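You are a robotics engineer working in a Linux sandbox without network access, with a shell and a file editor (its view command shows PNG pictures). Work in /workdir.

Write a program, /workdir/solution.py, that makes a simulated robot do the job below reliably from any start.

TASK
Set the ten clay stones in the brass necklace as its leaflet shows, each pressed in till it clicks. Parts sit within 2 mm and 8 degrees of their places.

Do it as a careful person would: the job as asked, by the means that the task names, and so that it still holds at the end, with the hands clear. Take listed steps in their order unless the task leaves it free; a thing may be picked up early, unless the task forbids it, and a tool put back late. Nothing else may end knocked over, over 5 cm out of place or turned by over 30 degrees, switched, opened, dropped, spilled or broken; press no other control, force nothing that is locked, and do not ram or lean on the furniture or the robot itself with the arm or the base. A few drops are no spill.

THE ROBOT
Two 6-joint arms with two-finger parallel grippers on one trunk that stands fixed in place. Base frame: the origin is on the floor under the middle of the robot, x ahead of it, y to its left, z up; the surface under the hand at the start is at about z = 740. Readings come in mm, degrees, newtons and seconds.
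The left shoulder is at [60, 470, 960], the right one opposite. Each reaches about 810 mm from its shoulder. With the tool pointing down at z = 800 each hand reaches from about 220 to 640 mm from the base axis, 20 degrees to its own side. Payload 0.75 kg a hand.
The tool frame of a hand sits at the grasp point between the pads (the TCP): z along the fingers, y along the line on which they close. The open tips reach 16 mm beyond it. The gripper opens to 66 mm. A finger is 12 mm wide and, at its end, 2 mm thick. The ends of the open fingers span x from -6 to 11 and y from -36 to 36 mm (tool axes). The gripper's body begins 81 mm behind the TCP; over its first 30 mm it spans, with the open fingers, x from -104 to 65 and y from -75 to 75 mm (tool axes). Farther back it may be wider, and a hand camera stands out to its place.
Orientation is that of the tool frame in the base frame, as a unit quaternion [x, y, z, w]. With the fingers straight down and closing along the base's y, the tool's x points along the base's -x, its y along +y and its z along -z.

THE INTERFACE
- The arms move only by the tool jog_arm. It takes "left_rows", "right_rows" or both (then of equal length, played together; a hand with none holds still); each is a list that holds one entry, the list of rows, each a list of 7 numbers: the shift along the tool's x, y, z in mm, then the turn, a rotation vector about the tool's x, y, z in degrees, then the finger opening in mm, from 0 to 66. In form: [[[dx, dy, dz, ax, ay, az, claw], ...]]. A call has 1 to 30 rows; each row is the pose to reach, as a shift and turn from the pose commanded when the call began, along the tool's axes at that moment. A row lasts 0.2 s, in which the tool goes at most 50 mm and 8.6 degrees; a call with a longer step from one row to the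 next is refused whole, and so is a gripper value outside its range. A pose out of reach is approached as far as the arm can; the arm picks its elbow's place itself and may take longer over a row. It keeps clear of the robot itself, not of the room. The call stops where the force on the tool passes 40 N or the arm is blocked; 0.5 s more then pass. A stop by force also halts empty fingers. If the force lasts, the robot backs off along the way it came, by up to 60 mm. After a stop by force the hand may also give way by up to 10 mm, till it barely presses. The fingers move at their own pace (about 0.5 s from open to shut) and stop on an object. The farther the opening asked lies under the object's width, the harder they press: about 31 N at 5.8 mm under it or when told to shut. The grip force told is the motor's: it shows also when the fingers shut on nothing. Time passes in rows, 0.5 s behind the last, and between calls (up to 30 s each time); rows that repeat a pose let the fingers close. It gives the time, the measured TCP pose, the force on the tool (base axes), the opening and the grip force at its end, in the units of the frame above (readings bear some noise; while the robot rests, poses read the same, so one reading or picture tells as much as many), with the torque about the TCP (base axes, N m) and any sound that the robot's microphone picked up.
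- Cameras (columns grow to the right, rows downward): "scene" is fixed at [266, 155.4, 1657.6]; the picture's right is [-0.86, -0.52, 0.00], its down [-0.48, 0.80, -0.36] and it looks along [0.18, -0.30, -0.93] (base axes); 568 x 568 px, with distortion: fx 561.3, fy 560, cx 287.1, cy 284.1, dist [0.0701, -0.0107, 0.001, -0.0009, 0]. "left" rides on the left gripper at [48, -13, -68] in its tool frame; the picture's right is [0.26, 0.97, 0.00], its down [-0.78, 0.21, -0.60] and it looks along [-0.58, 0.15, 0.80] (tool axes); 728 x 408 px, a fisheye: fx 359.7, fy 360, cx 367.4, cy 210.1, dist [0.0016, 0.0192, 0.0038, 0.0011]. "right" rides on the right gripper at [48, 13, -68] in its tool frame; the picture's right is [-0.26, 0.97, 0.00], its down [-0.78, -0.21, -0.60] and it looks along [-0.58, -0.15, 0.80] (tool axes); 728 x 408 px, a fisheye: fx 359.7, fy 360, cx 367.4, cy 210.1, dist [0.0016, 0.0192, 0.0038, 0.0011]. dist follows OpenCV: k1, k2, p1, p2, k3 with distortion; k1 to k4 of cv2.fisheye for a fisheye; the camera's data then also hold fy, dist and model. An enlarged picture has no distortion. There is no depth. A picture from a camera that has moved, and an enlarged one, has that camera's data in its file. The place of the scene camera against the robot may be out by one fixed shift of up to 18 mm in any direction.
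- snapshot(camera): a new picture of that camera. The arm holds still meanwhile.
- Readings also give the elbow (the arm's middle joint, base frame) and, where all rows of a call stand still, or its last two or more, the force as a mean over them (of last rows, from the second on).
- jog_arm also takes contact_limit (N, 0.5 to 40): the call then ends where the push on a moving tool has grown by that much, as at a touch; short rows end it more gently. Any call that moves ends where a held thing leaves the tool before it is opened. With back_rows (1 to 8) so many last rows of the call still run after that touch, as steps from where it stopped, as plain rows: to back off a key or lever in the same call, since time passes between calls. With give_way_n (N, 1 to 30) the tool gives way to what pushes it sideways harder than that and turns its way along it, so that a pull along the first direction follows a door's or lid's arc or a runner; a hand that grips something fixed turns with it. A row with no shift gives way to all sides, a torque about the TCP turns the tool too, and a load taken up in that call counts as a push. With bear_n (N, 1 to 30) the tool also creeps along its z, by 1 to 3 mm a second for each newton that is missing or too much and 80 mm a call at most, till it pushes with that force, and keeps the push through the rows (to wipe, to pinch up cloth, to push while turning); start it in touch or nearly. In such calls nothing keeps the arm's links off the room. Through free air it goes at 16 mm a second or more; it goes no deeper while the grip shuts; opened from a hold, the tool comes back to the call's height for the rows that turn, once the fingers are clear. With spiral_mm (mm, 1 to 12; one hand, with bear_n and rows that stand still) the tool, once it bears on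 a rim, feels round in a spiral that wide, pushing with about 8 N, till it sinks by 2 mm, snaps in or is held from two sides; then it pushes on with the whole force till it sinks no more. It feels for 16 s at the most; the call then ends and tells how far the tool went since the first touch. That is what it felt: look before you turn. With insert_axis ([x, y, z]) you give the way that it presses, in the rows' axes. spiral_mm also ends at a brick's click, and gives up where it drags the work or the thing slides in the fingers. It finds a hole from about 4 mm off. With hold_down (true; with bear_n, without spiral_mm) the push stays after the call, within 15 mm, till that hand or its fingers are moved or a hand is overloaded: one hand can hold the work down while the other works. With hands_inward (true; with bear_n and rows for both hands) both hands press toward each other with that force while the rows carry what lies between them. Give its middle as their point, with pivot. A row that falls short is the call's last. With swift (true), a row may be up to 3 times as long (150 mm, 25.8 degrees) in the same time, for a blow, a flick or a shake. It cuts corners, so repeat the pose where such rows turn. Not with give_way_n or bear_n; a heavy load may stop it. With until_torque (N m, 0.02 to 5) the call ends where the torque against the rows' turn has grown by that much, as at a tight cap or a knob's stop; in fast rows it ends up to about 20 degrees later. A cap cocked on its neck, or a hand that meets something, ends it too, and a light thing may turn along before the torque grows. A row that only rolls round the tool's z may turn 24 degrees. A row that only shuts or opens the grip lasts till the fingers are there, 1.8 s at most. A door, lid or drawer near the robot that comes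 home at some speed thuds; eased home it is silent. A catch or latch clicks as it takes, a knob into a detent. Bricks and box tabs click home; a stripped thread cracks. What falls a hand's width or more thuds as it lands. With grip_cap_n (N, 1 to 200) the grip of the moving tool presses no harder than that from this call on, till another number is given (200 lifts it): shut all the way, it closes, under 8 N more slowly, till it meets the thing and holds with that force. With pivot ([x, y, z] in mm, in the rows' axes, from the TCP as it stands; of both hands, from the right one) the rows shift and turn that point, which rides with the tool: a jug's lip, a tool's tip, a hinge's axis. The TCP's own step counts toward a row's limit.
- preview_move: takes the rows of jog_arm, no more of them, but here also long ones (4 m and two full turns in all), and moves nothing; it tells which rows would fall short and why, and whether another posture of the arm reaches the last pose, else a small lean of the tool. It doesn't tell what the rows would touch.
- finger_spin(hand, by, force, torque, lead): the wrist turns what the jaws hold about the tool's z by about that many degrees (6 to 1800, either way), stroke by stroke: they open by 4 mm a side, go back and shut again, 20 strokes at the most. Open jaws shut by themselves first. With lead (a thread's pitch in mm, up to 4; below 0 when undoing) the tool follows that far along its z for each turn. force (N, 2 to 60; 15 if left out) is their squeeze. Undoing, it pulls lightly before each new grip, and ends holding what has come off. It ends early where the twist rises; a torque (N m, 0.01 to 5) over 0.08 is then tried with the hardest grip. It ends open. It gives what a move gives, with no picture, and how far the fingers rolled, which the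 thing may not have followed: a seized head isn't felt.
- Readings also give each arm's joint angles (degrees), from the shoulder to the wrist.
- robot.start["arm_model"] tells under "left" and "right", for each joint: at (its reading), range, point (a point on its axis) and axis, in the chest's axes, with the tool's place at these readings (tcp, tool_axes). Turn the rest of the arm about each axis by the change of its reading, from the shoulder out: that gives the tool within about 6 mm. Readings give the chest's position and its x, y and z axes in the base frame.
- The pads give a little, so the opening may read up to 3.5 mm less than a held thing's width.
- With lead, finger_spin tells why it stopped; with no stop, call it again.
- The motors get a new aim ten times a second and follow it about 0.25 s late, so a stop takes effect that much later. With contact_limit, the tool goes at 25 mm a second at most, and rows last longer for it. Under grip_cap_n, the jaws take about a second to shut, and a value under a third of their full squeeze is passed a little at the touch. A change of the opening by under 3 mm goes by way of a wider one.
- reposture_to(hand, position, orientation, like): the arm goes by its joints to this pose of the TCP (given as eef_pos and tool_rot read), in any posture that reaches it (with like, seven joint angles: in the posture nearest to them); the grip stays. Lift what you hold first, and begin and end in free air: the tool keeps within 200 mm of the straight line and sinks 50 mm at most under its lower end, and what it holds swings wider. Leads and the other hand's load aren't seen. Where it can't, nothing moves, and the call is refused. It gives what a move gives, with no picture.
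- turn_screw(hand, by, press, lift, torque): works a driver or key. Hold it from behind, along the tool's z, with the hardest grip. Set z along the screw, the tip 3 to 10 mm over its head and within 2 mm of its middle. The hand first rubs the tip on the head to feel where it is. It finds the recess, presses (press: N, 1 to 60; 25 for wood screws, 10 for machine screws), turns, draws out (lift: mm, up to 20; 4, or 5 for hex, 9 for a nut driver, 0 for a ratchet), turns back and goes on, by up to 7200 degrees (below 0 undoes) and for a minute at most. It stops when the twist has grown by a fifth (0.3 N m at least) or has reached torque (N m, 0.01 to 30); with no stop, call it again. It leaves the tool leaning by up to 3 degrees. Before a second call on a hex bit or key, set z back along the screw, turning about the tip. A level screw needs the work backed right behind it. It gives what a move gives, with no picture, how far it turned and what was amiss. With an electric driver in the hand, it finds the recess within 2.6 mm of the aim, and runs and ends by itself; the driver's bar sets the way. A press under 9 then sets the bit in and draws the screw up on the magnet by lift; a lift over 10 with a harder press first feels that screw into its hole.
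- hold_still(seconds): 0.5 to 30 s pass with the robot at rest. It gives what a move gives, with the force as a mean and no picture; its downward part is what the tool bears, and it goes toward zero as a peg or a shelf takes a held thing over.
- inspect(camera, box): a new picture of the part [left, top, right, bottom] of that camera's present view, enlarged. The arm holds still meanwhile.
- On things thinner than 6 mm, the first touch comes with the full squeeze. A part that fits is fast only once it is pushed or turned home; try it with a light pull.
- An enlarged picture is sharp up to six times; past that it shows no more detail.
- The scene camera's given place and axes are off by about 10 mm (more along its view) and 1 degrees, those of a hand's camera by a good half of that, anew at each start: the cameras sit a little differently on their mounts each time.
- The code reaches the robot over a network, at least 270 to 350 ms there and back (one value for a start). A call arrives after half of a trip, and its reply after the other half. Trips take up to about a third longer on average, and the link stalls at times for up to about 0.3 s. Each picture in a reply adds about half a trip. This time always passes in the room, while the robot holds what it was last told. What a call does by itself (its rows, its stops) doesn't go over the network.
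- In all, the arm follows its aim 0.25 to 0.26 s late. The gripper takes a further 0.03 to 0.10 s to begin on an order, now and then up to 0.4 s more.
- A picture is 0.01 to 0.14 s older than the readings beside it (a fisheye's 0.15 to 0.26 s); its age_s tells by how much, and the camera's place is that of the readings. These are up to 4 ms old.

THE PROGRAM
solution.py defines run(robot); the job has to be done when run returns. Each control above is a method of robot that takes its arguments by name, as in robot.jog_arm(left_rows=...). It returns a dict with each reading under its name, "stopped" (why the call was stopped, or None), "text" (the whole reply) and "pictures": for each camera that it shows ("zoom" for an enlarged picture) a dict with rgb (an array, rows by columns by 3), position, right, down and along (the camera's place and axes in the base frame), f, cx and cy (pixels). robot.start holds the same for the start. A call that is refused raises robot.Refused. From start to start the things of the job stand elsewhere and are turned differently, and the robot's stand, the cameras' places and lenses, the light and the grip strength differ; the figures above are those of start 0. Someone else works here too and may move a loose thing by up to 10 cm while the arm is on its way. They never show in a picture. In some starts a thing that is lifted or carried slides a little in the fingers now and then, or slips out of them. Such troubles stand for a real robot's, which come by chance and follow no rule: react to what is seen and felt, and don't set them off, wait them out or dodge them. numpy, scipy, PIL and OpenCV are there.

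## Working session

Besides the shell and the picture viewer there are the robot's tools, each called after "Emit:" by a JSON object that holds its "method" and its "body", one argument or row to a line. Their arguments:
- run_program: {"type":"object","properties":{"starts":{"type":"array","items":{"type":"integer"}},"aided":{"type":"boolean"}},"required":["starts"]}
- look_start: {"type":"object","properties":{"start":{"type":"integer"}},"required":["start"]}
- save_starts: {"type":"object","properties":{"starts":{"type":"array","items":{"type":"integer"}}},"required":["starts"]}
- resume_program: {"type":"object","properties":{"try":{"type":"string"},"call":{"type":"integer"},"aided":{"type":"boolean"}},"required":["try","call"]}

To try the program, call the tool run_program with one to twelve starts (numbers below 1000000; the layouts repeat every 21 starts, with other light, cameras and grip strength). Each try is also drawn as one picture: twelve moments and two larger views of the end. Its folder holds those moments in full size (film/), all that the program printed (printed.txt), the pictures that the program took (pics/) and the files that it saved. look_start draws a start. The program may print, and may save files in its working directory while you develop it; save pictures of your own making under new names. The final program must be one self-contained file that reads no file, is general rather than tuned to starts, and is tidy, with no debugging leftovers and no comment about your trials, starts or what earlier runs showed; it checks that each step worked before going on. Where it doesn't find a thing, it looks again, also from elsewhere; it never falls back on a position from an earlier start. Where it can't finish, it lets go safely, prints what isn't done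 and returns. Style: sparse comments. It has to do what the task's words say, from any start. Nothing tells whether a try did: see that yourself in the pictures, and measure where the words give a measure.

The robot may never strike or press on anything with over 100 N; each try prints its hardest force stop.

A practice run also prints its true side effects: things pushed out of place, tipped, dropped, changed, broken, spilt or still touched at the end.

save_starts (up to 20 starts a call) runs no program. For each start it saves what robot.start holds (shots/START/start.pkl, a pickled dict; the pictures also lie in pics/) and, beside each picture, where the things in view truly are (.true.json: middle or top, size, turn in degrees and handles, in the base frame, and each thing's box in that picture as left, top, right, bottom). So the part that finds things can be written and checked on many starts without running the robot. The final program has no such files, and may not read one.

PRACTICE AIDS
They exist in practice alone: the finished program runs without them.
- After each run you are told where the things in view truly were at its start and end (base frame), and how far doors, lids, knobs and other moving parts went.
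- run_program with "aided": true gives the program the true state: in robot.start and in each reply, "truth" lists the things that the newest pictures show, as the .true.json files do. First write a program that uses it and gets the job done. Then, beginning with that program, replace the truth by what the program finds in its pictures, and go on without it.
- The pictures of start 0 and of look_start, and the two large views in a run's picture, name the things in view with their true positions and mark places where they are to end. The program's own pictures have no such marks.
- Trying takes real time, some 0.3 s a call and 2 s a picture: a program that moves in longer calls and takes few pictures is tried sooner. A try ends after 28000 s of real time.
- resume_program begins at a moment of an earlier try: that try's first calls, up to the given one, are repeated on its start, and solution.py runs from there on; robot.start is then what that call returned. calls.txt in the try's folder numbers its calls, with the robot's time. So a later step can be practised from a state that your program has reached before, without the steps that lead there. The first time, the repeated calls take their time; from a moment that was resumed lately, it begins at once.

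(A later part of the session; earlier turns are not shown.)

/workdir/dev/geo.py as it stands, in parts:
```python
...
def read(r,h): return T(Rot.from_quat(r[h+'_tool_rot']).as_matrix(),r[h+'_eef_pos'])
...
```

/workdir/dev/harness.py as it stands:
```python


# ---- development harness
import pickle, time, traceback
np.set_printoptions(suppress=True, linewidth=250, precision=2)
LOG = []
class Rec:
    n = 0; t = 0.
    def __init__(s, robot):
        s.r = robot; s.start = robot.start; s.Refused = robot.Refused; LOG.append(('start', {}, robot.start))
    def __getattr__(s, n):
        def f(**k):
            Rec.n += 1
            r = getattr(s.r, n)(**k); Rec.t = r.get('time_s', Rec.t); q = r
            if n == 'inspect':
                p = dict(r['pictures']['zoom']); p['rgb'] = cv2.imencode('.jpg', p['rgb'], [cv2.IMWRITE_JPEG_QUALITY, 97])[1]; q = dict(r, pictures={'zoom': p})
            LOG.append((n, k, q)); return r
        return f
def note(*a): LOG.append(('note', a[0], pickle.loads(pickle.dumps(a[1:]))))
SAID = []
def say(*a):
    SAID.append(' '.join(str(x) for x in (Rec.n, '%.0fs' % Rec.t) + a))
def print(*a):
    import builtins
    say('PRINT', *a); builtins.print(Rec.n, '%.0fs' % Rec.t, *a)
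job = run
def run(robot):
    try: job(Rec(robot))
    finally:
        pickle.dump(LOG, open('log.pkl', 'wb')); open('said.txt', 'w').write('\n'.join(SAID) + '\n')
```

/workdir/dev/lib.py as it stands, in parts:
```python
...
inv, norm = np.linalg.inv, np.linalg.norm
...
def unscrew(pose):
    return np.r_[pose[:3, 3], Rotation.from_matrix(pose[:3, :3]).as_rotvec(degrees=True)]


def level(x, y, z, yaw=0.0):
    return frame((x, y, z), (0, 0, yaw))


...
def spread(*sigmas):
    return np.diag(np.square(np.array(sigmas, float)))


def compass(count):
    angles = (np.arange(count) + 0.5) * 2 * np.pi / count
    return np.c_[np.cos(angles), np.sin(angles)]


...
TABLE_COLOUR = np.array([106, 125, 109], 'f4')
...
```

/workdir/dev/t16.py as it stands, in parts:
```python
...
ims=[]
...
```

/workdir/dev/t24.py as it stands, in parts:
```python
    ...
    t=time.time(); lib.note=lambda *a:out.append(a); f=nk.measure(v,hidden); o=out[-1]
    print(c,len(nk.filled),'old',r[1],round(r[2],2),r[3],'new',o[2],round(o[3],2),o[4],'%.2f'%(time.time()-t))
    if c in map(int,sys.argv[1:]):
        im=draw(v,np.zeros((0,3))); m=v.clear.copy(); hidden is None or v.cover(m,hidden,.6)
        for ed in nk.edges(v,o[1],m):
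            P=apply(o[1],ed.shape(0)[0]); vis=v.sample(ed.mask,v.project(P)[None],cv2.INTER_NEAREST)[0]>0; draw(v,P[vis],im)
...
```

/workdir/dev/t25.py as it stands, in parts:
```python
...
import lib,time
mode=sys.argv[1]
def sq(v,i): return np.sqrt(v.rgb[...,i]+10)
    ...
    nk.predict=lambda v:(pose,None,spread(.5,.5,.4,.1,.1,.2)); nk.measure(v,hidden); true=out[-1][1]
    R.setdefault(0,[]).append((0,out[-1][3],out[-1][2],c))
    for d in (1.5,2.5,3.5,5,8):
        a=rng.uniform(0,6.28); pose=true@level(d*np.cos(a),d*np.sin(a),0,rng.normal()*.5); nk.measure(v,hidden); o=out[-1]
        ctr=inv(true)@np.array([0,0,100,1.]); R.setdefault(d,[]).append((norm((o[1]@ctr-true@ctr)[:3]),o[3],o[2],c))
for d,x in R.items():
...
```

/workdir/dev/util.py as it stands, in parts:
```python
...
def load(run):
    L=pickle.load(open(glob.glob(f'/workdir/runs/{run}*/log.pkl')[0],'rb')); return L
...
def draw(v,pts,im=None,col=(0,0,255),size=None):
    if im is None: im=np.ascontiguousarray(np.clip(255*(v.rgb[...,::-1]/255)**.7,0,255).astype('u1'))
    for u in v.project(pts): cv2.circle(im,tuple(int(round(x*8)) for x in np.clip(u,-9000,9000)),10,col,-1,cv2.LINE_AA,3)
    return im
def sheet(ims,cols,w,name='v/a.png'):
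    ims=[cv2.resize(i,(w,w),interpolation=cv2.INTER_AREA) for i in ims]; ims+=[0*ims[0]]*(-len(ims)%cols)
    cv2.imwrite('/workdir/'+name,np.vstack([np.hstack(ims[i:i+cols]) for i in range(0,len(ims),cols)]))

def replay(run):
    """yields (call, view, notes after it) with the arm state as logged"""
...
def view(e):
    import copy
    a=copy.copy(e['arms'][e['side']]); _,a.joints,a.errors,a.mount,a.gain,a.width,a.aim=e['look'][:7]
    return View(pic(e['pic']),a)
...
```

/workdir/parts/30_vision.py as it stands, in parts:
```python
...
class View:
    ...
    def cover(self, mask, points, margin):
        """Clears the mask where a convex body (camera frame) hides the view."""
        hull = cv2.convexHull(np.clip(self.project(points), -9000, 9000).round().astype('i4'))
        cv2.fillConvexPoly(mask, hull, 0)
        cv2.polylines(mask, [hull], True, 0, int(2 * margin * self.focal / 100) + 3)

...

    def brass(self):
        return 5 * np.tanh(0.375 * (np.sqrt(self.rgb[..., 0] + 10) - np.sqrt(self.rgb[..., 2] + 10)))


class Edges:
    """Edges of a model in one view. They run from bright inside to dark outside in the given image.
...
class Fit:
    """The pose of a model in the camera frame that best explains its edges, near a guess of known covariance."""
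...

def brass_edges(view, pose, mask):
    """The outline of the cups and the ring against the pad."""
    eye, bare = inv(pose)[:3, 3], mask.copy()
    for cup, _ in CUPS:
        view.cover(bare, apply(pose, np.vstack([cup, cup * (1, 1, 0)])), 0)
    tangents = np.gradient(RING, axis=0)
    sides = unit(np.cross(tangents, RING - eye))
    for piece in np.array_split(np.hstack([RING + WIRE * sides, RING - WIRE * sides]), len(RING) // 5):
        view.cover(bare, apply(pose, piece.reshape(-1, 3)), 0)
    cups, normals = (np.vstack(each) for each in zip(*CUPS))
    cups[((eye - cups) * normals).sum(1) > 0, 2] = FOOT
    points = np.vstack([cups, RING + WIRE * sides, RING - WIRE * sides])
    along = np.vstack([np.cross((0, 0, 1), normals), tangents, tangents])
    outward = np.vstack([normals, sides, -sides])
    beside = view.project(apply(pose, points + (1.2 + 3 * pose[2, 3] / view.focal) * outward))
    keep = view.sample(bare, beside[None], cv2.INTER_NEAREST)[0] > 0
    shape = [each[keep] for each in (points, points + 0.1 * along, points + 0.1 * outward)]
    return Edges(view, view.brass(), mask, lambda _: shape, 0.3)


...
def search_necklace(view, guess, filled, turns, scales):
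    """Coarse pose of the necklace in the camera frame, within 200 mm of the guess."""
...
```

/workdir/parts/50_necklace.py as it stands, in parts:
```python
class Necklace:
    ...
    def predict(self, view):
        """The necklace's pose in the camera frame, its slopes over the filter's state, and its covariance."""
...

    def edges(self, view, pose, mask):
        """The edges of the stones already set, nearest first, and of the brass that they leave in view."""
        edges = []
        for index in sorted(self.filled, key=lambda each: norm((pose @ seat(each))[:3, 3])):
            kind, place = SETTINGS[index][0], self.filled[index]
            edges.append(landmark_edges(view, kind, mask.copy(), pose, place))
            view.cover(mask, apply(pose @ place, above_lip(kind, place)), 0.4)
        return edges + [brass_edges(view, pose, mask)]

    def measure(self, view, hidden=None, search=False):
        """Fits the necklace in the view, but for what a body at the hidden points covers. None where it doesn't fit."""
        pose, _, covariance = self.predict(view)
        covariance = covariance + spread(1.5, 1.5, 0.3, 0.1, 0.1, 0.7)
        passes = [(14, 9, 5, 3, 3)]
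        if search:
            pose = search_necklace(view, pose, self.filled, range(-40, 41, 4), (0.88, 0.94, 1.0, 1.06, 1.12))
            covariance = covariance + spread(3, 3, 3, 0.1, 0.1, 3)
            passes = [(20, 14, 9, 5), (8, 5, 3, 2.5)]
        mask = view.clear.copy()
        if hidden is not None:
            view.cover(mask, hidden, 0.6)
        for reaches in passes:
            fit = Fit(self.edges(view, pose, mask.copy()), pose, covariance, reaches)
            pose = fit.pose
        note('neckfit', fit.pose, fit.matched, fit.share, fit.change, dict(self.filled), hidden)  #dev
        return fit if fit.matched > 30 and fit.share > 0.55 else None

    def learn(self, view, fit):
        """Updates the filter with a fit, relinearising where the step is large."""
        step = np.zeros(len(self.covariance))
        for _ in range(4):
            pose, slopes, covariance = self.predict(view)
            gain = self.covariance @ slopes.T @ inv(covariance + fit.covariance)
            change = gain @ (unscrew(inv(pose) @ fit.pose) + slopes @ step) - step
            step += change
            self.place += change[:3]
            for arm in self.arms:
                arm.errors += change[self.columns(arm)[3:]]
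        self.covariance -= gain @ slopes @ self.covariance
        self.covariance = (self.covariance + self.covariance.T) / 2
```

View /workdir/v/a.png

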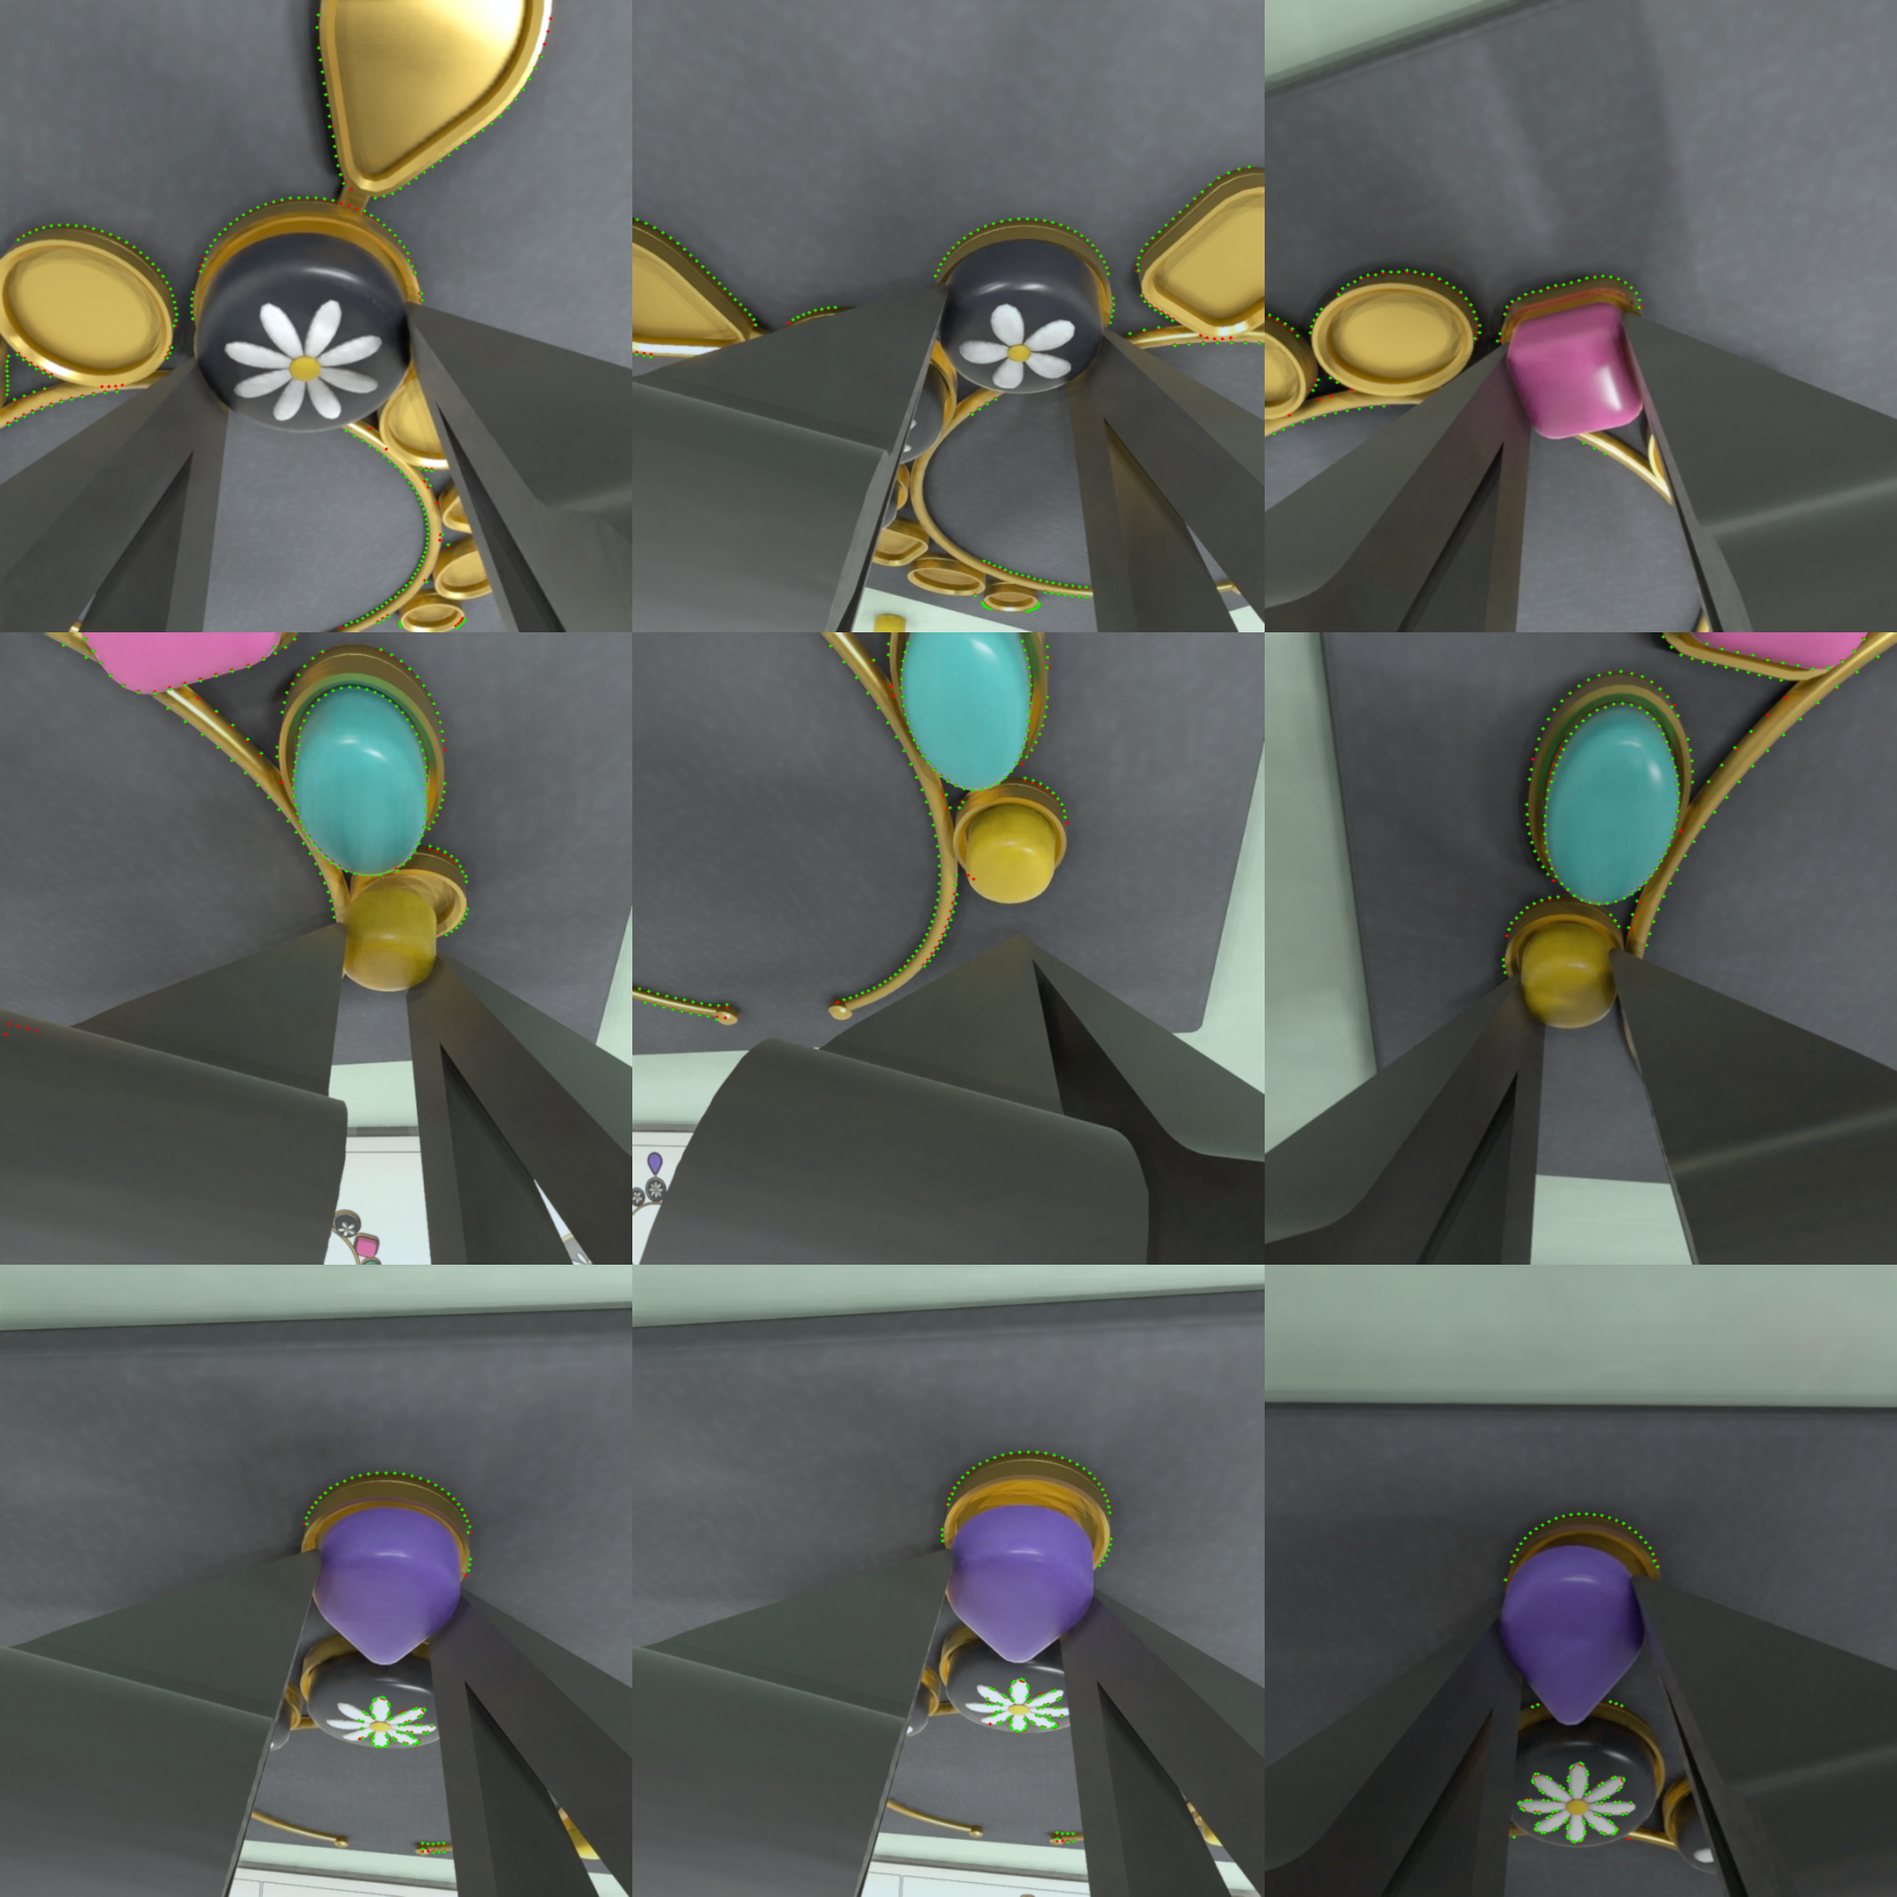

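```bash
cd /workdir; python3 - <<'E'
p='parts/30_vision.py'; s=open(p).read()
s=s.replace("""    def brass(self):
        return 5 * np.tanh(0.375 * (np.sqrt(self.rgb[..., 0] + 10) - np.sqrt(self.rgb[..., 2] + 10)))
""","""    def brass(self, limit):
        \"\"\"How brassy each pixel is. A low limit makes shaded and shining brass look alike.\"\"\"
        return limit * np.tanh(1.9 * (np.sqrt(self.rgb[..., 0] + 10) - np.sqrt(self.rgb[..., 2] + 10)) / limit)
""")
s=s.replace("def brass_edges(view, pose, mask):","def brass_edges(view, pose, mask, limit):")
s=s.replace("Edges(view, view.brass(), mask","Edges(view, view.brass(limit), mask")
open(p,'w').write(s)
p='parts/50_necklace.py'; s=open(p).read()
s=s.replace("def edges(self, view, pose, mask):","def edges(self, view, pose, mask, limit):")
s=s.replace("        edges = []\n        for index in sorted","        edges, mask = [], mask.copy()\n        for index in sorted")
s=s.replace("brass_edges(view, pose, mask)]","brass_edges(view, pose, mask, limit)]")
a=s.index("    def measure("); b=s.index("    def learn(")
s=s[:a]+'''    def measure(self, view, hidden=None, search=False):
        """Fits the necklace in the view, but for what a body at the hidden points covers. None where it doesn't fit."""
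        pose, _, covariance = self.predict(view)
        covariance = covariance + spread(1.5, 1.5, 0.3, 0.1, 0.1, 0.7)
        mask = view.clear.copy()
        if hidden is not None:
            view.cover(mask, hidden, 0.6)
        if search:
            pose = search_necklace(view, pose, self.filled, range(-40, 41, 4), (0.88, 0.94, 1.0, 1.06, 1.12))
            covariance = covariance + spread(3, 3, 3, 0.1, 0.1, 3)
            pose = Fit(self.edges(view, pose, mask, 5), pose, covariance, (20, 14, 9, 5)).pose
        edges, fits = self.edges(view, pose, mask, 5), []
        for shifts in ([(0, 0)], 3 * compass(6), 6 * compass(10)):
            fits += [Fit(edges, pose @ level(x, y, 0), covariance, (14, 9, 5, 3)) for x, y in shifts]
            rough = max(fits, key=lambda each: each.matched)
            if rough.share > 0.65:
                break
        fit = Fit(self.edges(view, rough.pose, mask, 25), rough.pose, covariance, (4, 3, 3))
        fit.change = unscrew(inv(pose) @ fit.pose)  #dev
        note('neckfit', fit.pose, fit.matched, fit.share, fit.change, dict(self.filled), hidden, rough.share, len(fits))  #dev
        return fit if fit.matched > 35 and max(rough.share, fit.share) > 0.55 else None

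'''+s[b:]
open(p,'w').write(s)
E
./build.sh dev/harness.py; cd dev; sed -i 's/nk.edges(v,o\[1\],m)/nk.edges(v,o[1],m,25)/; s/round(o\[3\],2),o\[4\]/round(o[3],2),round(o[7],2),o[8],o[4]/' t24.py; python3 t24.py 49 110 171 253 286 325 359 417 329 | cut -c1-200 | awk 'NR%3==0'
python3 - <<'E'
s=open('/workdir/dev/t25.py').read()
a=s.index("mode=sys"); b=s.index("L,V=")
s=s[:a]+s[b:]
s=s.replace("out[-1][3],out[-1][2],c))","max(out[-1][3],out[-1][7]),out[-1][2],c))").replace("[:3]),o[3],o[2],c))","[:3]),max(o[3],o[7]),o[2],c))").replace("(1.5,2.5,3.5,5,8)","(1.5,2.5,3.5,5,8,12,25)")
open('/workdir/dev/t25.py','w').write(s)
E
time python3 t25.py
```

```text
12 0 old 480 0.92 [-1.04  0.05  0.   -0.01  0.   -0.01] new 475 0.89 0.89 1 [-1.13  0.22  0.53 -0.13  0.15  0.09] 0.01
28 0 old 623 0.97 [-1.42  1.07  0.26 -0.02 -0.04 -0.  ] new 549 0.82 0.7 1 [-1.55  1.19  1.15 -0.3   0.3   0.08] 0.01
49 0 old 197 0.89 [-0.08 -0.03  0.2  -0.05 -0.06 -0.03] new 183 0.82 0.72 1 [-0.15 -0.07  0.36  0.03  0.08 -0.02] 0.01
55 0 old 179 0.81 [-0.15  0.13  0.38 -0.02 -0.05 -0.01] new 174 0.85 0.78 1 [-0.24  0.13  0.49  0.08  0.11  0.04] 0.01
65 0 old 253 0.95 [ 0.03 -0.13  0.28 -0.    0.05  0.05] new 234 0.87 0.84 1 [-0.   -0.15  0.54 -0.01  0.13  0.04] 0.01
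78 1 old 116 0.93 [-0.03  0.01  0.25 -0.07 -0.02 -0.06] new 131 0.9 0.77 1 [-0.02  0.01  0.42 -0.13 -0.2  -0.05] 0.01
84 1 old 103 0.87 [ 0.09 -0.33  0.1  -0.05 -0.01 -0.06] new 115 0.88 0.78 1 [ 0.02 -0.32  0.32 -0.08 -0.16 -0.01] 0.01
94 1 old 198 0.92 [-0.12 -0.37  0.02 -0.06  0.03 -0.03] new 254 0.82 0.72 1 [-0.06 -0.37  0.15 -0.14 -0.08 -0.04] 0.01
110 2 old 121 0.88 [-0.25  0.02  0.55 -0.01  0.03 -0.04] new 130 0.86 0.88 1 [-0.2  -0.08  0.34 -0.06 -0.12 -0.04] 0.02
116 2 old 144 0.84 [-0.01  0.04  0.2   0.02 -0.01  0.  ] new 147 0.83 0.83 1 [ 0.13 -0.03 -0.04 -0.13 -0.09  0.02] 0.02
126 2 old 174 0.91 [ 0.08  0.16 -0.04  0.08  0.08  0.  ] new 283 0.88 0.93 1 [ 0.16  0.06 -0.04 -0.21  0.01 -0.03] 0.02
138 3 old 88 0.79 [-0.03 -0.2   0.25 -0.01 -0.04 -0.11] new 153 0.74 0.67 1 [-0.14 -0.32  0.17 -0.08  0.11 -0.36] 0.02
148 3 old 188 0.88 [-0.21  0.26  0.22 -0.06  0.05  0.03] new 282 0.83 0.71 1 [-0.16  0.37  0.4   0.    0.12  0.06] 0.02
165 4 old 101 0.98 [-0.02  0.21 -0.01 -0.05 -0.01 -0.08] new 77 0.8 0.71 1 [-0.05  0.27  0.15  0.09 -0.    0.06] 0.02
171 4 old 88 0.97 [ 0.28  0.08 -0.23 -0.04 -0.04 -0.04] new 68 0.84 0.78 1 [0.14 0.01 0.24 0.03 0.   0.06] 0.02
179 4 old 156 0.93 [-0.96 -0.22  0.09 -0.06 -0.02 -0.48] new 169 0.82 0.72 1 [-0.93 -0.11  0.02 -0.1  -0.12 -0.47] 0.02
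193 5 old 76 0.96 [-0.31 -0.01 -0.31  0.01  0.03 -0.04] new 82 0.68 0.73 1 [-0.36  0.04 -0.02 -0.01  0.17 -0.08] 0.03
199 5 old 67 0.88 [ 0.27  0.09 -0.13 -0.01  0.04 -0.03] new 82 0.69 0.75 1 [ 0.11 -0.29  0.48  0.    0.06  0.21] 0.03
219 6 old 66 0.92 [-0.33 -1.04 -0.26 -0.01  0.    0.06] new 119 0.98 0.82 1 [-0.48 -1.05 -0.09 -0.    0.03 -0.12] 0.03
225 6 old 62 0.98 [-0.04 -0.1   0.01  0.01 -0.01  0.04] new 82 0.8 0.73 1 [-0.17 -0.08  0.34  0.02 -0.02 -0.04] 0.03
235 6 old 69 0.99 [-0.14  0.5  -0.03  0.01 -0.    0.11] new 109 0.89 0.84 1 [ 0.38  0.03  0.04 -0.01 -0.03  0.43] 0.03
249 7 old 49 0.67 [-0.09 -0.21  0.09  0.04 -0.07 -0.02] new 117 0.83 0.85 1 [-0.63 -0.01  0.55  0.15  0.04 -0.21] 0.03
255 7 old 46 0.74 [-0.05 -0.27 -0.15  0.01 -0.07  0.2 ] new 119 0.8 0.8 1 [-0.77 -0.04  0.43  0.1   0.17 -0.05] 0.03
261 7 old 47 0.81 [-0.22 -0.09  0.02  0.02 -0.06  0.13] new 118 0.81 0.81 1 [-0.75  0.09  0.53  0.09  0.12 -0.04] 0.03
278 8 old 68 0.97 [-0.51 -0.89 -0.03 -0.02 -0.02 -0.61] new 157 0.91 0.86 1 [-0.74 -0.96  0.24 -0.16 -0.02 -0.49] 0.04
284 8 old 77 0.96 [ 0.13 -0.17 -0.06 -0.04 -0.02  0.04] new 148 0.89 0.88 1 [ 0.19 -0.15  0.05 -0.21  0.03 -0.05] 0.04
321 9 old 62 1.0 [ 0.61 -0.02  0.25 -0.02 -0.02  0.58] new 103 0.93 0.9 1 [ 0.28  0.02  0.45 -0.21  0.14  0.61] 0.05
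327 9 old 176 0.76 [-1.98  0.48 -0.86 -0.05  0.12 -1.14] new 668 0.93 0.94 1 [-1.84  0.38 -0.47 -0.07  0.09 -1.08] 0.05
333 9 old 108 0.55 [-1.24 -2.43 -0.07 -0.01 -0.   -1.46] new 691 0.93 0.93 1 [-1.12 -0.54 -0.61  0.01  0.03  0.08] 0.05
339 9 old 82 0.39 [ 0.37  2.93 -1.61 -0.09  0.1   1.91] new 573 0.85 0.87 1 [ 0.26  0.19 -0.45  0.03 -0.03  0.06] 0.05
347 9 old 15 0.56 [ 0.97  0.17  0.07 -0.    0.01 -0.05] new 101 0.93 0.94 1 [-0.25  0.53  0.43  0.03 -0.08  0.01] 0.04
353 9 old 150 0.85 [-2.05 -0.97 -1.17 -0.04  0.02  0.02] new 550 0.81 0.87 1 [-1.97 -0.86 -0.3  -0.28  0.05 -0.  ] 0.05
359 9 old 21 0.57 [ 0.88  0.04  0.05 -0.01  0.   -0.01] new 111 0.94 0.92 1 [-0.67  0.34  0.66  0.03 -0.06  0.1 ] 0.04
365 9 old 96 0.72 [-0.89 -0.86 -0.98 -0.05 -0.01  0.01] new 567 0.86 0.91 1 [-0.84 -0.78 -0.44 -0.15  0.09  0.06] 0.05
373 9 old 55 1.0 [-0.01  0.39  0.32 -0.01 -0.01  0.11] new 124 0.64 0.63 17 [-0.35  0.28  0.64 -0.32  0.03  0.07] 0.31
379 9 old 59 1.0 [-0.71  0.38  0.11  0.01 -0.03 -0.01] new 124 0.61 0.6 17 [-1.11  0.35  0.42 -0.31  0.11 -0.01] 0.28
417 9 old 15 0.71 [ 0.59 -0.46 -0.05  0.   -0.01  0.14] new 117 0.92 0.95 1 [-0.21  0.36 -0.14 -0.02 -0.03  0.7 ] 0.05
0 0.84 ok 1.0 good share [0.6  0.61 0.63 0.64] bad share [] []
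1.5 0.84 ok 1.0 good share [0.6  0.61 0.64 0.64] bad share [] []
2.5 0.85 ok 1.0 good share [0.61 0.62 0.64 0.65] bad share [] []
3.5 0.85 ok 0.99 good share [0.61 0.61 0.64 0.65] bad share [0.79] [[2.2, 0.8, 95.0, 381.0]]
5 0.85 ok 0.99 good share [0.6  0.62 0.63 0.64] bad share [0.86] [[2.8, 0.9, 103.0, 357.0]]
8 0.85 ok 0.94 good share [0.51 0.61 0.62 0.65] bad share [0.24 0.25 0.45 0.47 0.51] [[1.4, 0.5, 64.0, 259.0], [0.7, 0.5, 73.0, 253.0], [1.8, 0.5, 67.0, 261.0]]
12 0.23 ok 0.11 good share [0.56 0.76 0.8  0.82] bad share [0.58 0.59 0.63 0.7  0.88] [[4.0, 0.6, 90.0, 108.0], [1.4, 0.7, 107.0, 78.0], [3.0, 0.9, 91.0, 347.0]]
25 0.09 ok 0.0 good share [] bad share [0.2  0.24 0.24 0.25 0.26] [[15.7, 0.2, 23.0, 347.0], [17.7, 0.2, 20.0, 331.0], [22.8, 0.3, 16.0, 78.0]]
real	1m13.925s
user	1m7.167s
sys	0m2.223s
```

```bash
cd /workdir/dev; cat t16.py | head -50; cat > t26.py <<'E'
from util import *
L,V=replay('011'); ims=[]
for c in (14,30,397,327,339,342):
    v=view(V[c]); r,g,b=cv2.split(v.rgb); h=(g-b)/(r-b+1e-3); sat=(r-b)/(r+1)
    im=draw(v,np.zeros((0,3))); m=(sat>.55)&(r>25)
    col=cv2.applyColorMap(np.clip((h-.5)/.5*255,0,255).astype('u1'),cv2.COLORMAP_JET); im[m]=col[m]; ims.append(im)
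sheet(ims,3,640)
E
python3 t26.py
```

```text
from util import *
import time
L=load('008_start16' if len(sys.argv)<2 else sys.argv[1]); arms=[Arm(Fake(L),s) for s in('left','right')]; nk=Necklace(arms); A={a.side:a for a in arms}
E={}; V=[]
for n,k,r in L:
    if n=='jog_arm':
        for a in arms: a.take(r)
    if n=='inspect':
        a=A[k['camera']]; p=pic(r); v=View(p,a)
        if k['box'][0]==170:
            E.setdefault(a.side,[]).append(finger_edges(v))
            if len(E[a.side])==3:
                f=max([Fit(E[a.side][::2],inv(frame(s)@a.given_mount),spread(6,6,6,.7,.7,.7),(50,35,22,14,8,4,2,2)) for s in ((4, 0, 0), (-4, 0, 0), (12, 0, 0), (4, 8, 0), (4, -8, 0))],key=lambda f:f.matched)
                a.mount=inv(f.pose); a.gain*=TABLE_COLOUR/np.median(E[a.side][0].view.rgb[:220,120:600],axis=(0,1)); print(a.gain)
        else:
            f=nk.measure(v,search=not a.errors.any())
            if f: nk.learn(v,f)
            V.append(v)
ims=[]
for v in V:
    t=time.time(); g=Ground(v,nk.place[:2],360,746); out=[]
    for k in KINDS:
        for p in g.stones(k,lambda p:TABLE): out.append(f'{k.name[:5]} {p[0,3]:.0f} {p[1,3]:.0f} {p[2,3]:.1f} {wrap(yaw_of(p)-90,k.period):.0f}')
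    print(v.arm.side,round(time.time()-t,2),'|'.join(out))
    im=(g.rgb*g.clear[...,None])[...,::-1].clip(0,255).astype('u1').copy(); im[g.table,1]=220; ims.append(im[::-1,::-1])
sheet(ims[6:12]+ims[18:24],4,450)
import json
print([(t['name'][:7],t['centre'][:2],t['yaw']) for t in L[0][2]['truth'] if 'stone' in t['name']])
```

View /workdir/v/a.png

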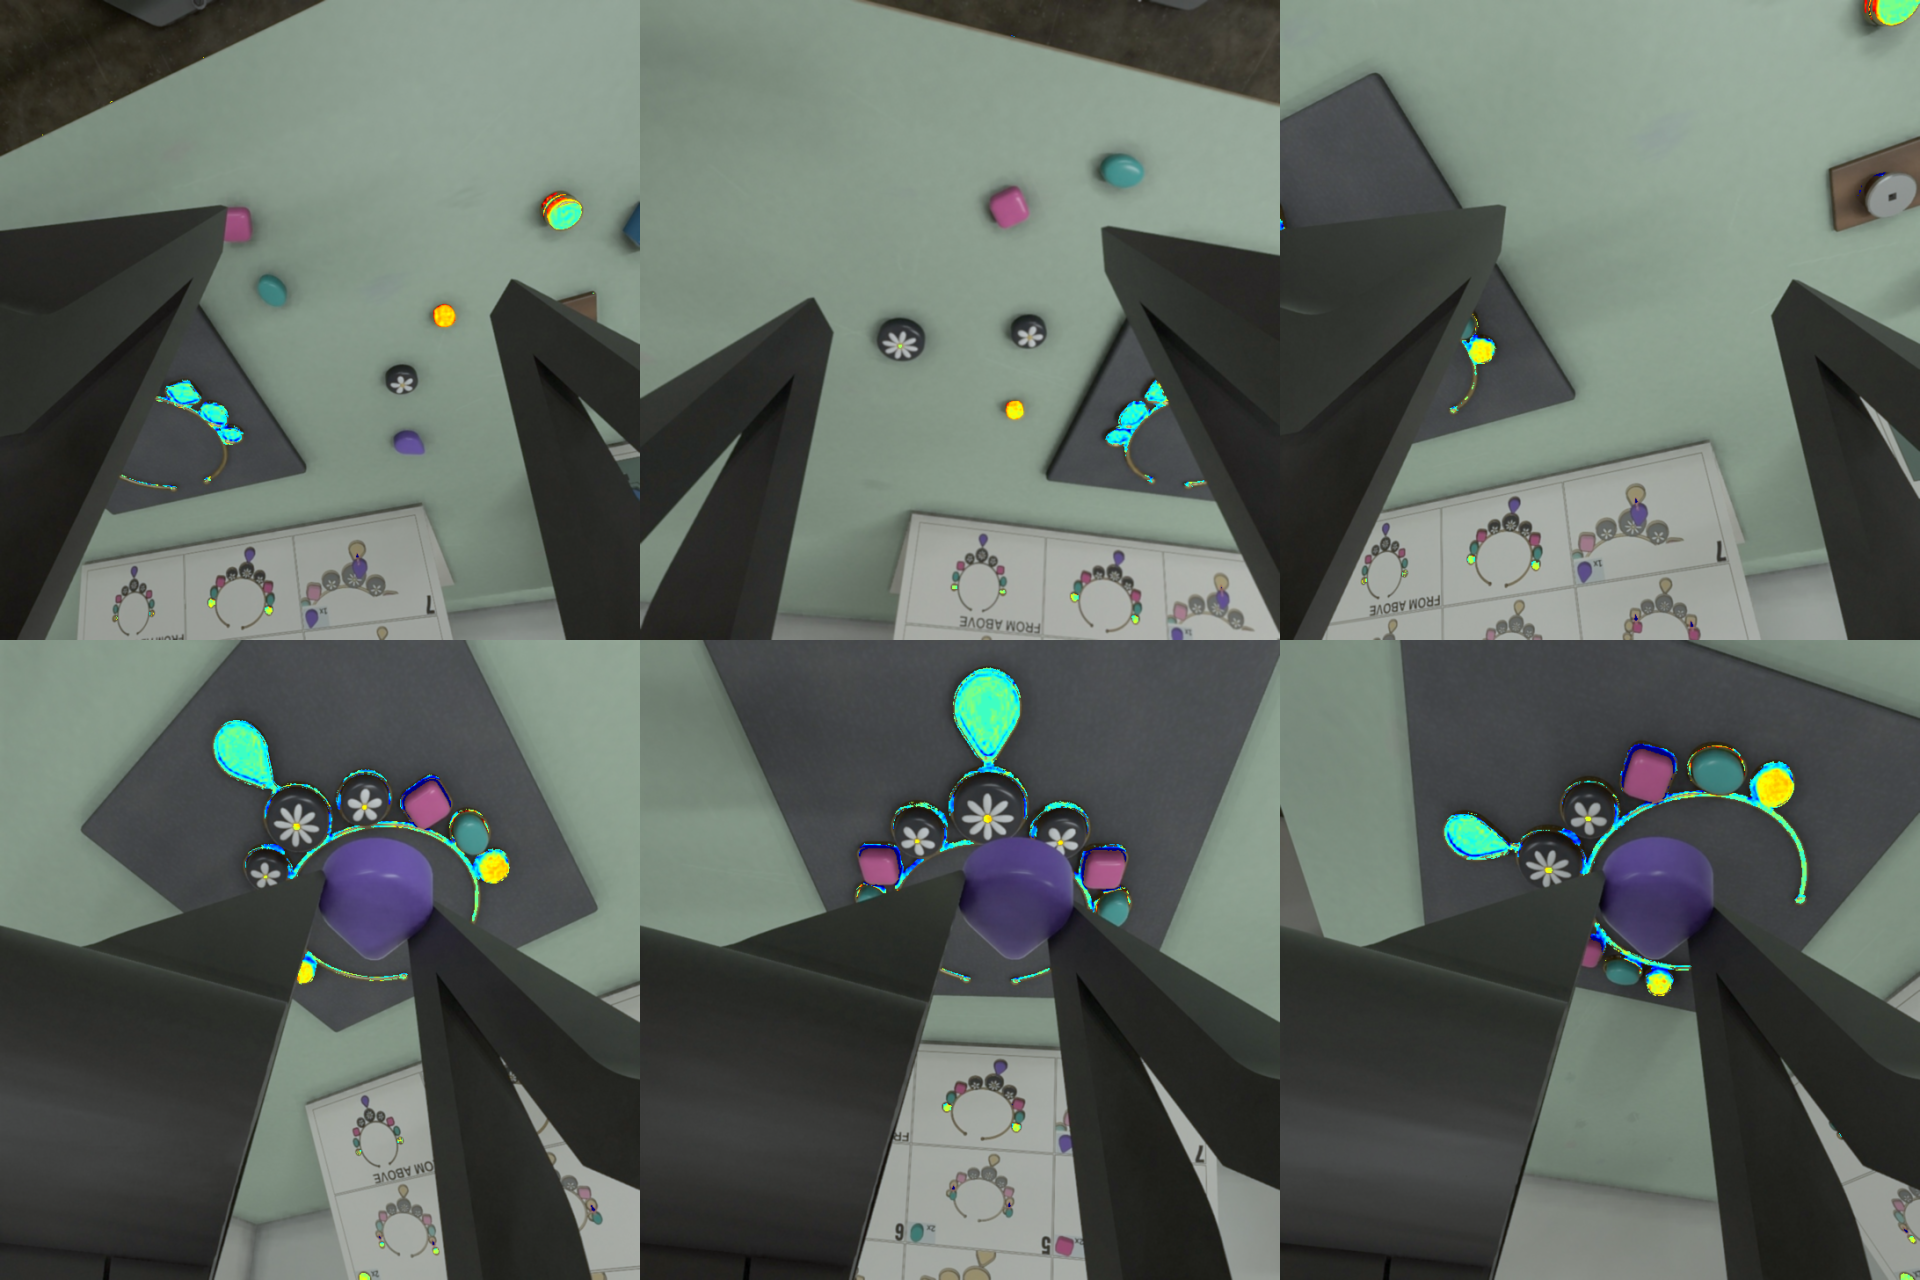

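```bash
cd /workdir/dev; ls ../shots/3 ../shots/3/pics; python3 - <<'E'
import json,glob
t=json.load(open(glob.glob('/workdir/shots/3/pics/*left*.true.json')[0])); print(json.dumps(t)[:700])
E
cat > t27.py <<'E'
from util import *
import json
for s in range(20):
    st=pickle.load(open(f'/workdir/shots/{s}/start.pkl','rb')); line=f'{s:2d}'
    for cam in('left','right','scene'):
        rgb=cv2.GaussianBlur(st['pictures'][cam]['rgb'].astype('f4'),(0,0),.7); T=json.load(open(glob.glob(f'/workdir/shots/{s}/pics/*{cam}*.true.json')[0]))
        T=T if isinstance(T,list) else T.get('things',T)
        c=rgb/(rgb.sum(2,keepdims=True)+1); tab=(c@np.array([-1,2,-1])>.07)&(rgb.sum(2)>150)
        g=TABLE_COLOUR/np.median(rgb[tab],0); rgb=rgb*g; r,gg,b=cv2.split(rgb); h=(gg-b)/(r-b+1e-3); m=((r-b)/(r+1)>.55)&(r>40)
        line+=f' | {cam[0]}'
        for t in T:
            if any(k in t['name'] for k in('yellow','piston','necklace')) and 'leaflet' not in t['name']:
                l,tp,rr,bt=[int(max(x,0)) for x in t['box']]; mm=m[tp:bt,l:rr]
                if mm.sum()>15: line+=' %s %.2f'%(t['name'].split()[1][0].upper(),np.median(h[tp:bt,l:rr][mm]))
    print(line)
E
python3 t27.py
```

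```text
../shots/3:
pics
start.pkl

../shots/3/pics:
000_left.json
000_left.png
000_left.true.json
000_right.json
000_right.png
000_right.true.json
000_scene.json
000_scene.png
000_scene.true.json
{"time_s": 0.0, "things": [{"name": "large daisy stone", "centre": [221.0, 3.0, 745.0], "size": [34.0, 34.0, 11.0], "yaw": -37.0, "tilt": 0, "foot_top_z": [740.0, 751.0], "box": [419, -25, 465, 16]}, {"name": "small daisy stone", "centre": [391.0, 126.0, 745.0], "size": [25.0, 25.0, 11.0], "yaw": -84.0, "tilt": 0, "foot_top_z": [740.0, 751.0], "box": [505, 180, 519, 190]}, {"name": "small daisy stone", "centre": [312.0, -230.0, 745.0], "size": [25.0, 25.0, 11.0], "yaw": -42.0, "tilt": 0, "foot_top_z": [740.0, 751.0], "box": [162, 40, 192, 71]}, {"name": "square pink stone", "centre": [351.0, 253.0, 745.0], "size": [19.0, 19.0, 11.0], "yaw": 128.0, "tilt": 0, "foot_top_z": [740.0, 751.0], "boTraceback (most recent call last):
  File "/workdir/dev/t27.py", line 13, in <module>
    l,tp,rr,bt=[int(max(x,0)) for x in t['box']]; mm=m[tp:bt,l:rr]
                                       ~^^^^^^^
KeyError: 'box'
```

```bash
cd /workdir/dev; sed -i "s/ and 'leaflet' not in t\['name'\]/ and 'leaflet' not in t['name'] and 'box' in t/" t27.py; python3 t27.py
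```

```text
 0 | l Y 0.82 Y 0.81 N 0.70 | r Y 0.80 N 0.70 | s Y 0.82 Y 0.81 N 0.70 P 0.72
 1 | l Y 0.82 N 0.71 P 0.80 | r N 0.71 | s Y 0.83 Y 0.82 N 0.70 P 0.84
 2 | l Y 0.82 N 0.71 P 0.76 | r N 0.70 | s Y 0.83 Y 0.84 N 0.69 P 0.75
 3 | l Y 0.82 N 0.71 P 0.82 | r N 0.69 | s Y 0.82 Y 0.82 N 0.70 P 0.74
 4 | l N 0.72 P 0.84 | r N 0.70 | s Y 0.84 Y 0.82 N 0.71 P 0.78
 5 | l N 0.71 P 0.83 | r N 0.69 | s Y 0.81 Y 0.80 N 0.70 P 0.73
 6 | l Y 0.80 N 0.71 P 0.82 | r Y 0.80 N 0.69 | s Y 0.80 Y 0.81 N 0.71 P 0.74
 7 | l Y 0.82 N 0.71 P 0.76 | r Y 0.82 N 0.71 | s Y 0.81 Y 0.82 N 0.66 P 0.82
 8 | l Y 0.80 N 0.71 P 0.82 | r N 0.69 | s Y 0.79 N 0.70
 9 | l N 0.70 P 0.83 | r Y 0.81 N 0.70 | s Y 0.81 Y 0.83 N 0.66 P 0.84
10 | l Y 0.83 N 0.72 P 0.81 | r Y 0.82 N 0.70 | s Y 0.82 Y 0.83 N 0.69 P 0.72
11 | l Y 0.83 N 0.72 P 0.83 | r N 0.70 | s Y 0.81 N 0.70
12 | l Y 0.81 N 0.70 P 0.82 | r Y 0.82 N 0.69 | s Y 0.82 Y 0.83 N 0.70
13 | l Y 0.82 N 0.72 P 0.81 | r N 0.70 | s Y 0.81 Y 0.82 N 0.68
14 | l Y 0.83 Y 0.83 N 0.71 | r Y 0.82 N 0.70 P 0.79 | s Y 0.82 Y 0.82 N 0.69 P 0.72
15 | l Y 0.82 N 0.71 P 0.83 | r Y 0.82 N 0.69 | s Y 0.80 Y 0.81 N 0.69 P 0.71
16 | l N 0.71 P 0.85 | r Y 0.81 N 0.70 | s Y 0.82 N 0.70
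17 | l Y 0.81 N 0.70 P 0.74 | r N 0.69 | s Y 0.83 Y 0.82 N 0.67 P 0.84
18 | l Y 0.82 Y 0.81 N 0.71 P 0.80 | r Y 0.81 Y 0.80 N 0.69 | s Y 0.82 Y 0.82 N 0.69
19 | l Y 0.82 Y 0.82 N 0.71 P 0.83 | r N 0.70 | s Y 0.81 Y 0.81 N 0.70 P 0.76
```

```bash
cd /workdir/dev; python3 - <<'E'
from util import *
import glob,os
for d in sorted(glob.glob('/workdir/runs/*')):
    if not os.path.exists(d+'/log.pkl'): print(d,'no log'); continue
    L=pickle.load(open(d+'/log.pkl','rb'))
    st=[(i,e[0],{k:v for k,v in e[1].items() if 'rows' not in k},e[2]['stopped']) for i,e in enumerate(L) if e[0] not in('note','start') and isinstance(e[2],dict) and e[2].get('stopped')]
    print(d,len(L),st[:5], set(e[0] for e in L))
L=load('011')
for n,k,r in L:
    if n=='jog_arm' and r.get('heard'): print(list(r.keys())); print(r['text']); break
print([t['name'] for t in json.load(open('/workdir/shots/3/pics/000_scene.true.json'))['things']] if (json:=__import__('json')) else 0)
E
cat /workdir/runs/011_start4/calls.txt | head -12
```

```text
/workdir/runs/002_start1 no log
/workdir/runs/003_start4 no log
/workdir/runs/004_start4 no log
/workdir/runs/005_start1 133 [] {'jog_arm', 'inspect', 'cmd', 'snapshot', 'start'}
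/workdir/runs/006_start1 no log
/workdir/runs/007_start1 221 [] {'jog_arm', 'q', 'hold_still', 'cmd', 'start'}
/workdir/runs/008_start16 203 [] {'inspect', 'jog_arm', 'cmd', 'start'}
/workdir/runs/008_start4 203 [] {'inspect', 'jog_arm', 'cmd', 'start'}
/workdir/runs/008_start9 203 [] {'inspect', 'jog_arm', 'cmd', 'start'}
/workdir/runs/009_start4 169 [(123, 'jog_arm', {}, 'stopped in row 3 (right hand): the force on the tool passed its limit at 44 N (the readings are from after the stop); the commanded pose is now the measured one'), (144, 'jog_arm', {}, 'stopped in row 3 (right hand): the force on the tool passed its limit at 40 N (the readings are from after the stop); the commanded pose is now the measured one'), (165, 'jog_arm', {}, 'stopped in row 3 (right hand): the force on the tool passed its limit at 40 N (the readings are from after the stop); the commanded pose is now the measured one')] {'inspect', 'jog_arm', 'note', 'start'}
/workdir/runs/010_start4 174 [] {'note', 'jog_arm', 'inspect', 'start'}
/workdir/runs/011_start4 1279 [] {'note', 'jog_arm', 'inspect', 'start'}
['stopped', 'text', 'time_s', 'left_eef_pos', 'left_tool_rot', 'left_wrist_force', 'left_mean force', 'left_wrist_torque', 'left_gripper_width', 'left_grip_force', 'left_joint angles', 'left_elbow', 'right_eef_pos', 'right_tool_rot', 'right_wrist_force', 'right_mean force', 'right_wrist_torque', 'right_gripper_width', 'right_grip_force', 'right_joint angles', 'right_elbow', "right joints allow a turn about the tool's z of", 'chest position', 'chest axes', 'heard', 'pictures']
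time_s: 107.0
left_eef_pos: [295.2, 432.1, 893.5]
left_tool_rot: [0.174, 0.985, 0.0, -0.008]
left_wrist_force: [0.0, 0.1, 0.5]
left_mean force: [-0.27, 0.16, 0.12]
left_wrist_torque: [0.0, -0.01, -0.03]
left_gripper_width: 61.6
left_grip_force: 0.0
left_joint angles: [9.1, -12.0, 0.0, 137.1, 0.0, 55.8, -10.9]
left_elbow: [55.2, 471.6, 1265.3]
right_eef_pos: [455.5, -33.2, 777.7]
right_tool_rot: [-0.323, 0.942, -0.005, 0.091]
right_wrist_force: [7.3, 10.1, 17.4]
right_mean force: [6.65, 8.64, 15.73]
right_wrist_torque: [-0.28, 0.27, -0.06]
right_gripper_width: 0.1
right_grip_force: 25.8
right_joint angles: [49.8, 54.9, 0.0, 56.6, -6.7, 60.0, 14.8]
right_elbow: [239.7, -256.0, 1084.8]
right joints allow a turn about the tool's z of: [160.0, -190.0]
chest position: [-0.2, 0.0, 959.9]
chest axes: [[1.0, 0.0, 0.0003], [0.0, 1.0, 0.0], [-0.0003, 0.0, 1.0]]
heard: snap
['large daisy stone', 'small daisy stone', 'small daisy stone', 'square pink stone', 'square pink stone', 'oval teal stone', 'oval teal stone', 'round yellow stone', 'round yellow stone', 'purple teardrop stone', 'brass necklace', 'setting pad', 'necklace leaflet', 'brass piston', 'die disc', 'die rest']
1 2.3 s jog_arm
2 6.0 s jog_arm
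3 7.3 s jog_arm
4 7.7 s inspect
5 9.1 s jog_arm
6 9.6 s inspect
7 13.8 s jog_arm
8 14.2 s inspect
9 17.6 s jog_arm
10 18.0 s inspect
11 23.0 s jog_arm
12 23.4 s inspect
```

```bash
cd /workdir; for d in runs/008*; do stat -c '%y %n' $d/solution.py $d/log.pkl $d/film.png; ls -l --time-style=full-iso $d/pics | sed -n '2p;$p' | cut -c24-; done; grep -l "stopped" runs/00[2346]*/printed.txt; grep -h -i "stopped" runs/00[2346]*/printed.txt | cut -c1-260 | sort | uniq | head
```

```text
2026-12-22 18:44:19.078765069 +0000 runs/008_start16/solution.py
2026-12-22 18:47:20.493299491 +0000 runs/008_start16/log.pkl
1970-01-01 00:00:00.000000000 +0000 runs/008_start16/film.png
t    271 1970-01-01 00:00:00.000000000 +0000 000_left.json
t 626930 1970-01-01 00:00:00.000000000 +0000 138_zoom.png
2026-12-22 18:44:20.518240823 +0000 runs/008_start4/solution.py
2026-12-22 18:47:14.629299277 +0000 runs/008_start4/log.pkl
1970-01-01 00:00:00.000000000 +0000 runs/008_start4/film.png
t    267 1970-01-01 00:00:00.000000000 +0000 000_left.json
t 583402 1970-01-01 00:00:00.000000000 +0000 137_zoom.png
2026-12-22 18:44:19.305568576 +0000 runs/008_start9/solution.py
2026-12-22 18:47:21.053299512 +0000 runs/008_start9/log.pkl
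1970-01-01 00:00:00.000000000 +0000 runs/008_start9/film.png
t    271 1970-01-01 00:00:00.000000000 +0000 000_left.json
t 598265 1970-01-01 00:00:00.000000000 +0000 138_zoom.png
runs/004_start4/printed.txt
chest axes: [[1.0, 0.0, 0.0], [0.0, 1.0, 0.0], [0.0, 0.0, 1.0]] dict_keys([]) dict_keys(['stopped', 'text', 'time_s', 'left_eef_pos', 'left_tool_rot', 'left_wrist_force', 'left_mean force', 'left_wrist_torque', 'left_gripper_width', 'left_grip_force', 'left_jo
dict_keys(['stopped', 'text', '4.05 times; it has an f, cx and cy of its own', 'pictures']) (568, 568, 3)
dict_keys(['stopped', 'text', '5.19 times; it has an f, cx and cy of its own', 'pictures']) (568, 568, 3)
dict_keys(['stopped', 'text', '5.20 times; it has an f, cx and cy of its own', 'pictures']) (568, 568, 3)
dict_keys(['stopped', 'text', '5.68 times; it has an f, cx and cy of its own', 'pictures']) (568, 568, 3)
dict_keys(['stopped', 'text', '5.69 times; it has an f, cx and cy of its own', 'pictures']) (568, 568, 3)
dict_keys(['stopped', 'text', '5.70 times; it has an f, cx and cy of its own', 'pictures']) (568, 568, 3)
dict_keys(['stopped', 'text', '5.83 times; it has an f, cx and cy of its own', 'pictures']) (568, 568, 3)
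dict_keys(['stopped', 'text', '8.10 times; it has an f, cx and cy of its own', 'pictures']) (568, 568, 3)
dict_keys(['stopped', 'text', '8.11 times; it has an f, cx and cy of its own', 'pictures']) (568, 568, 3)
```

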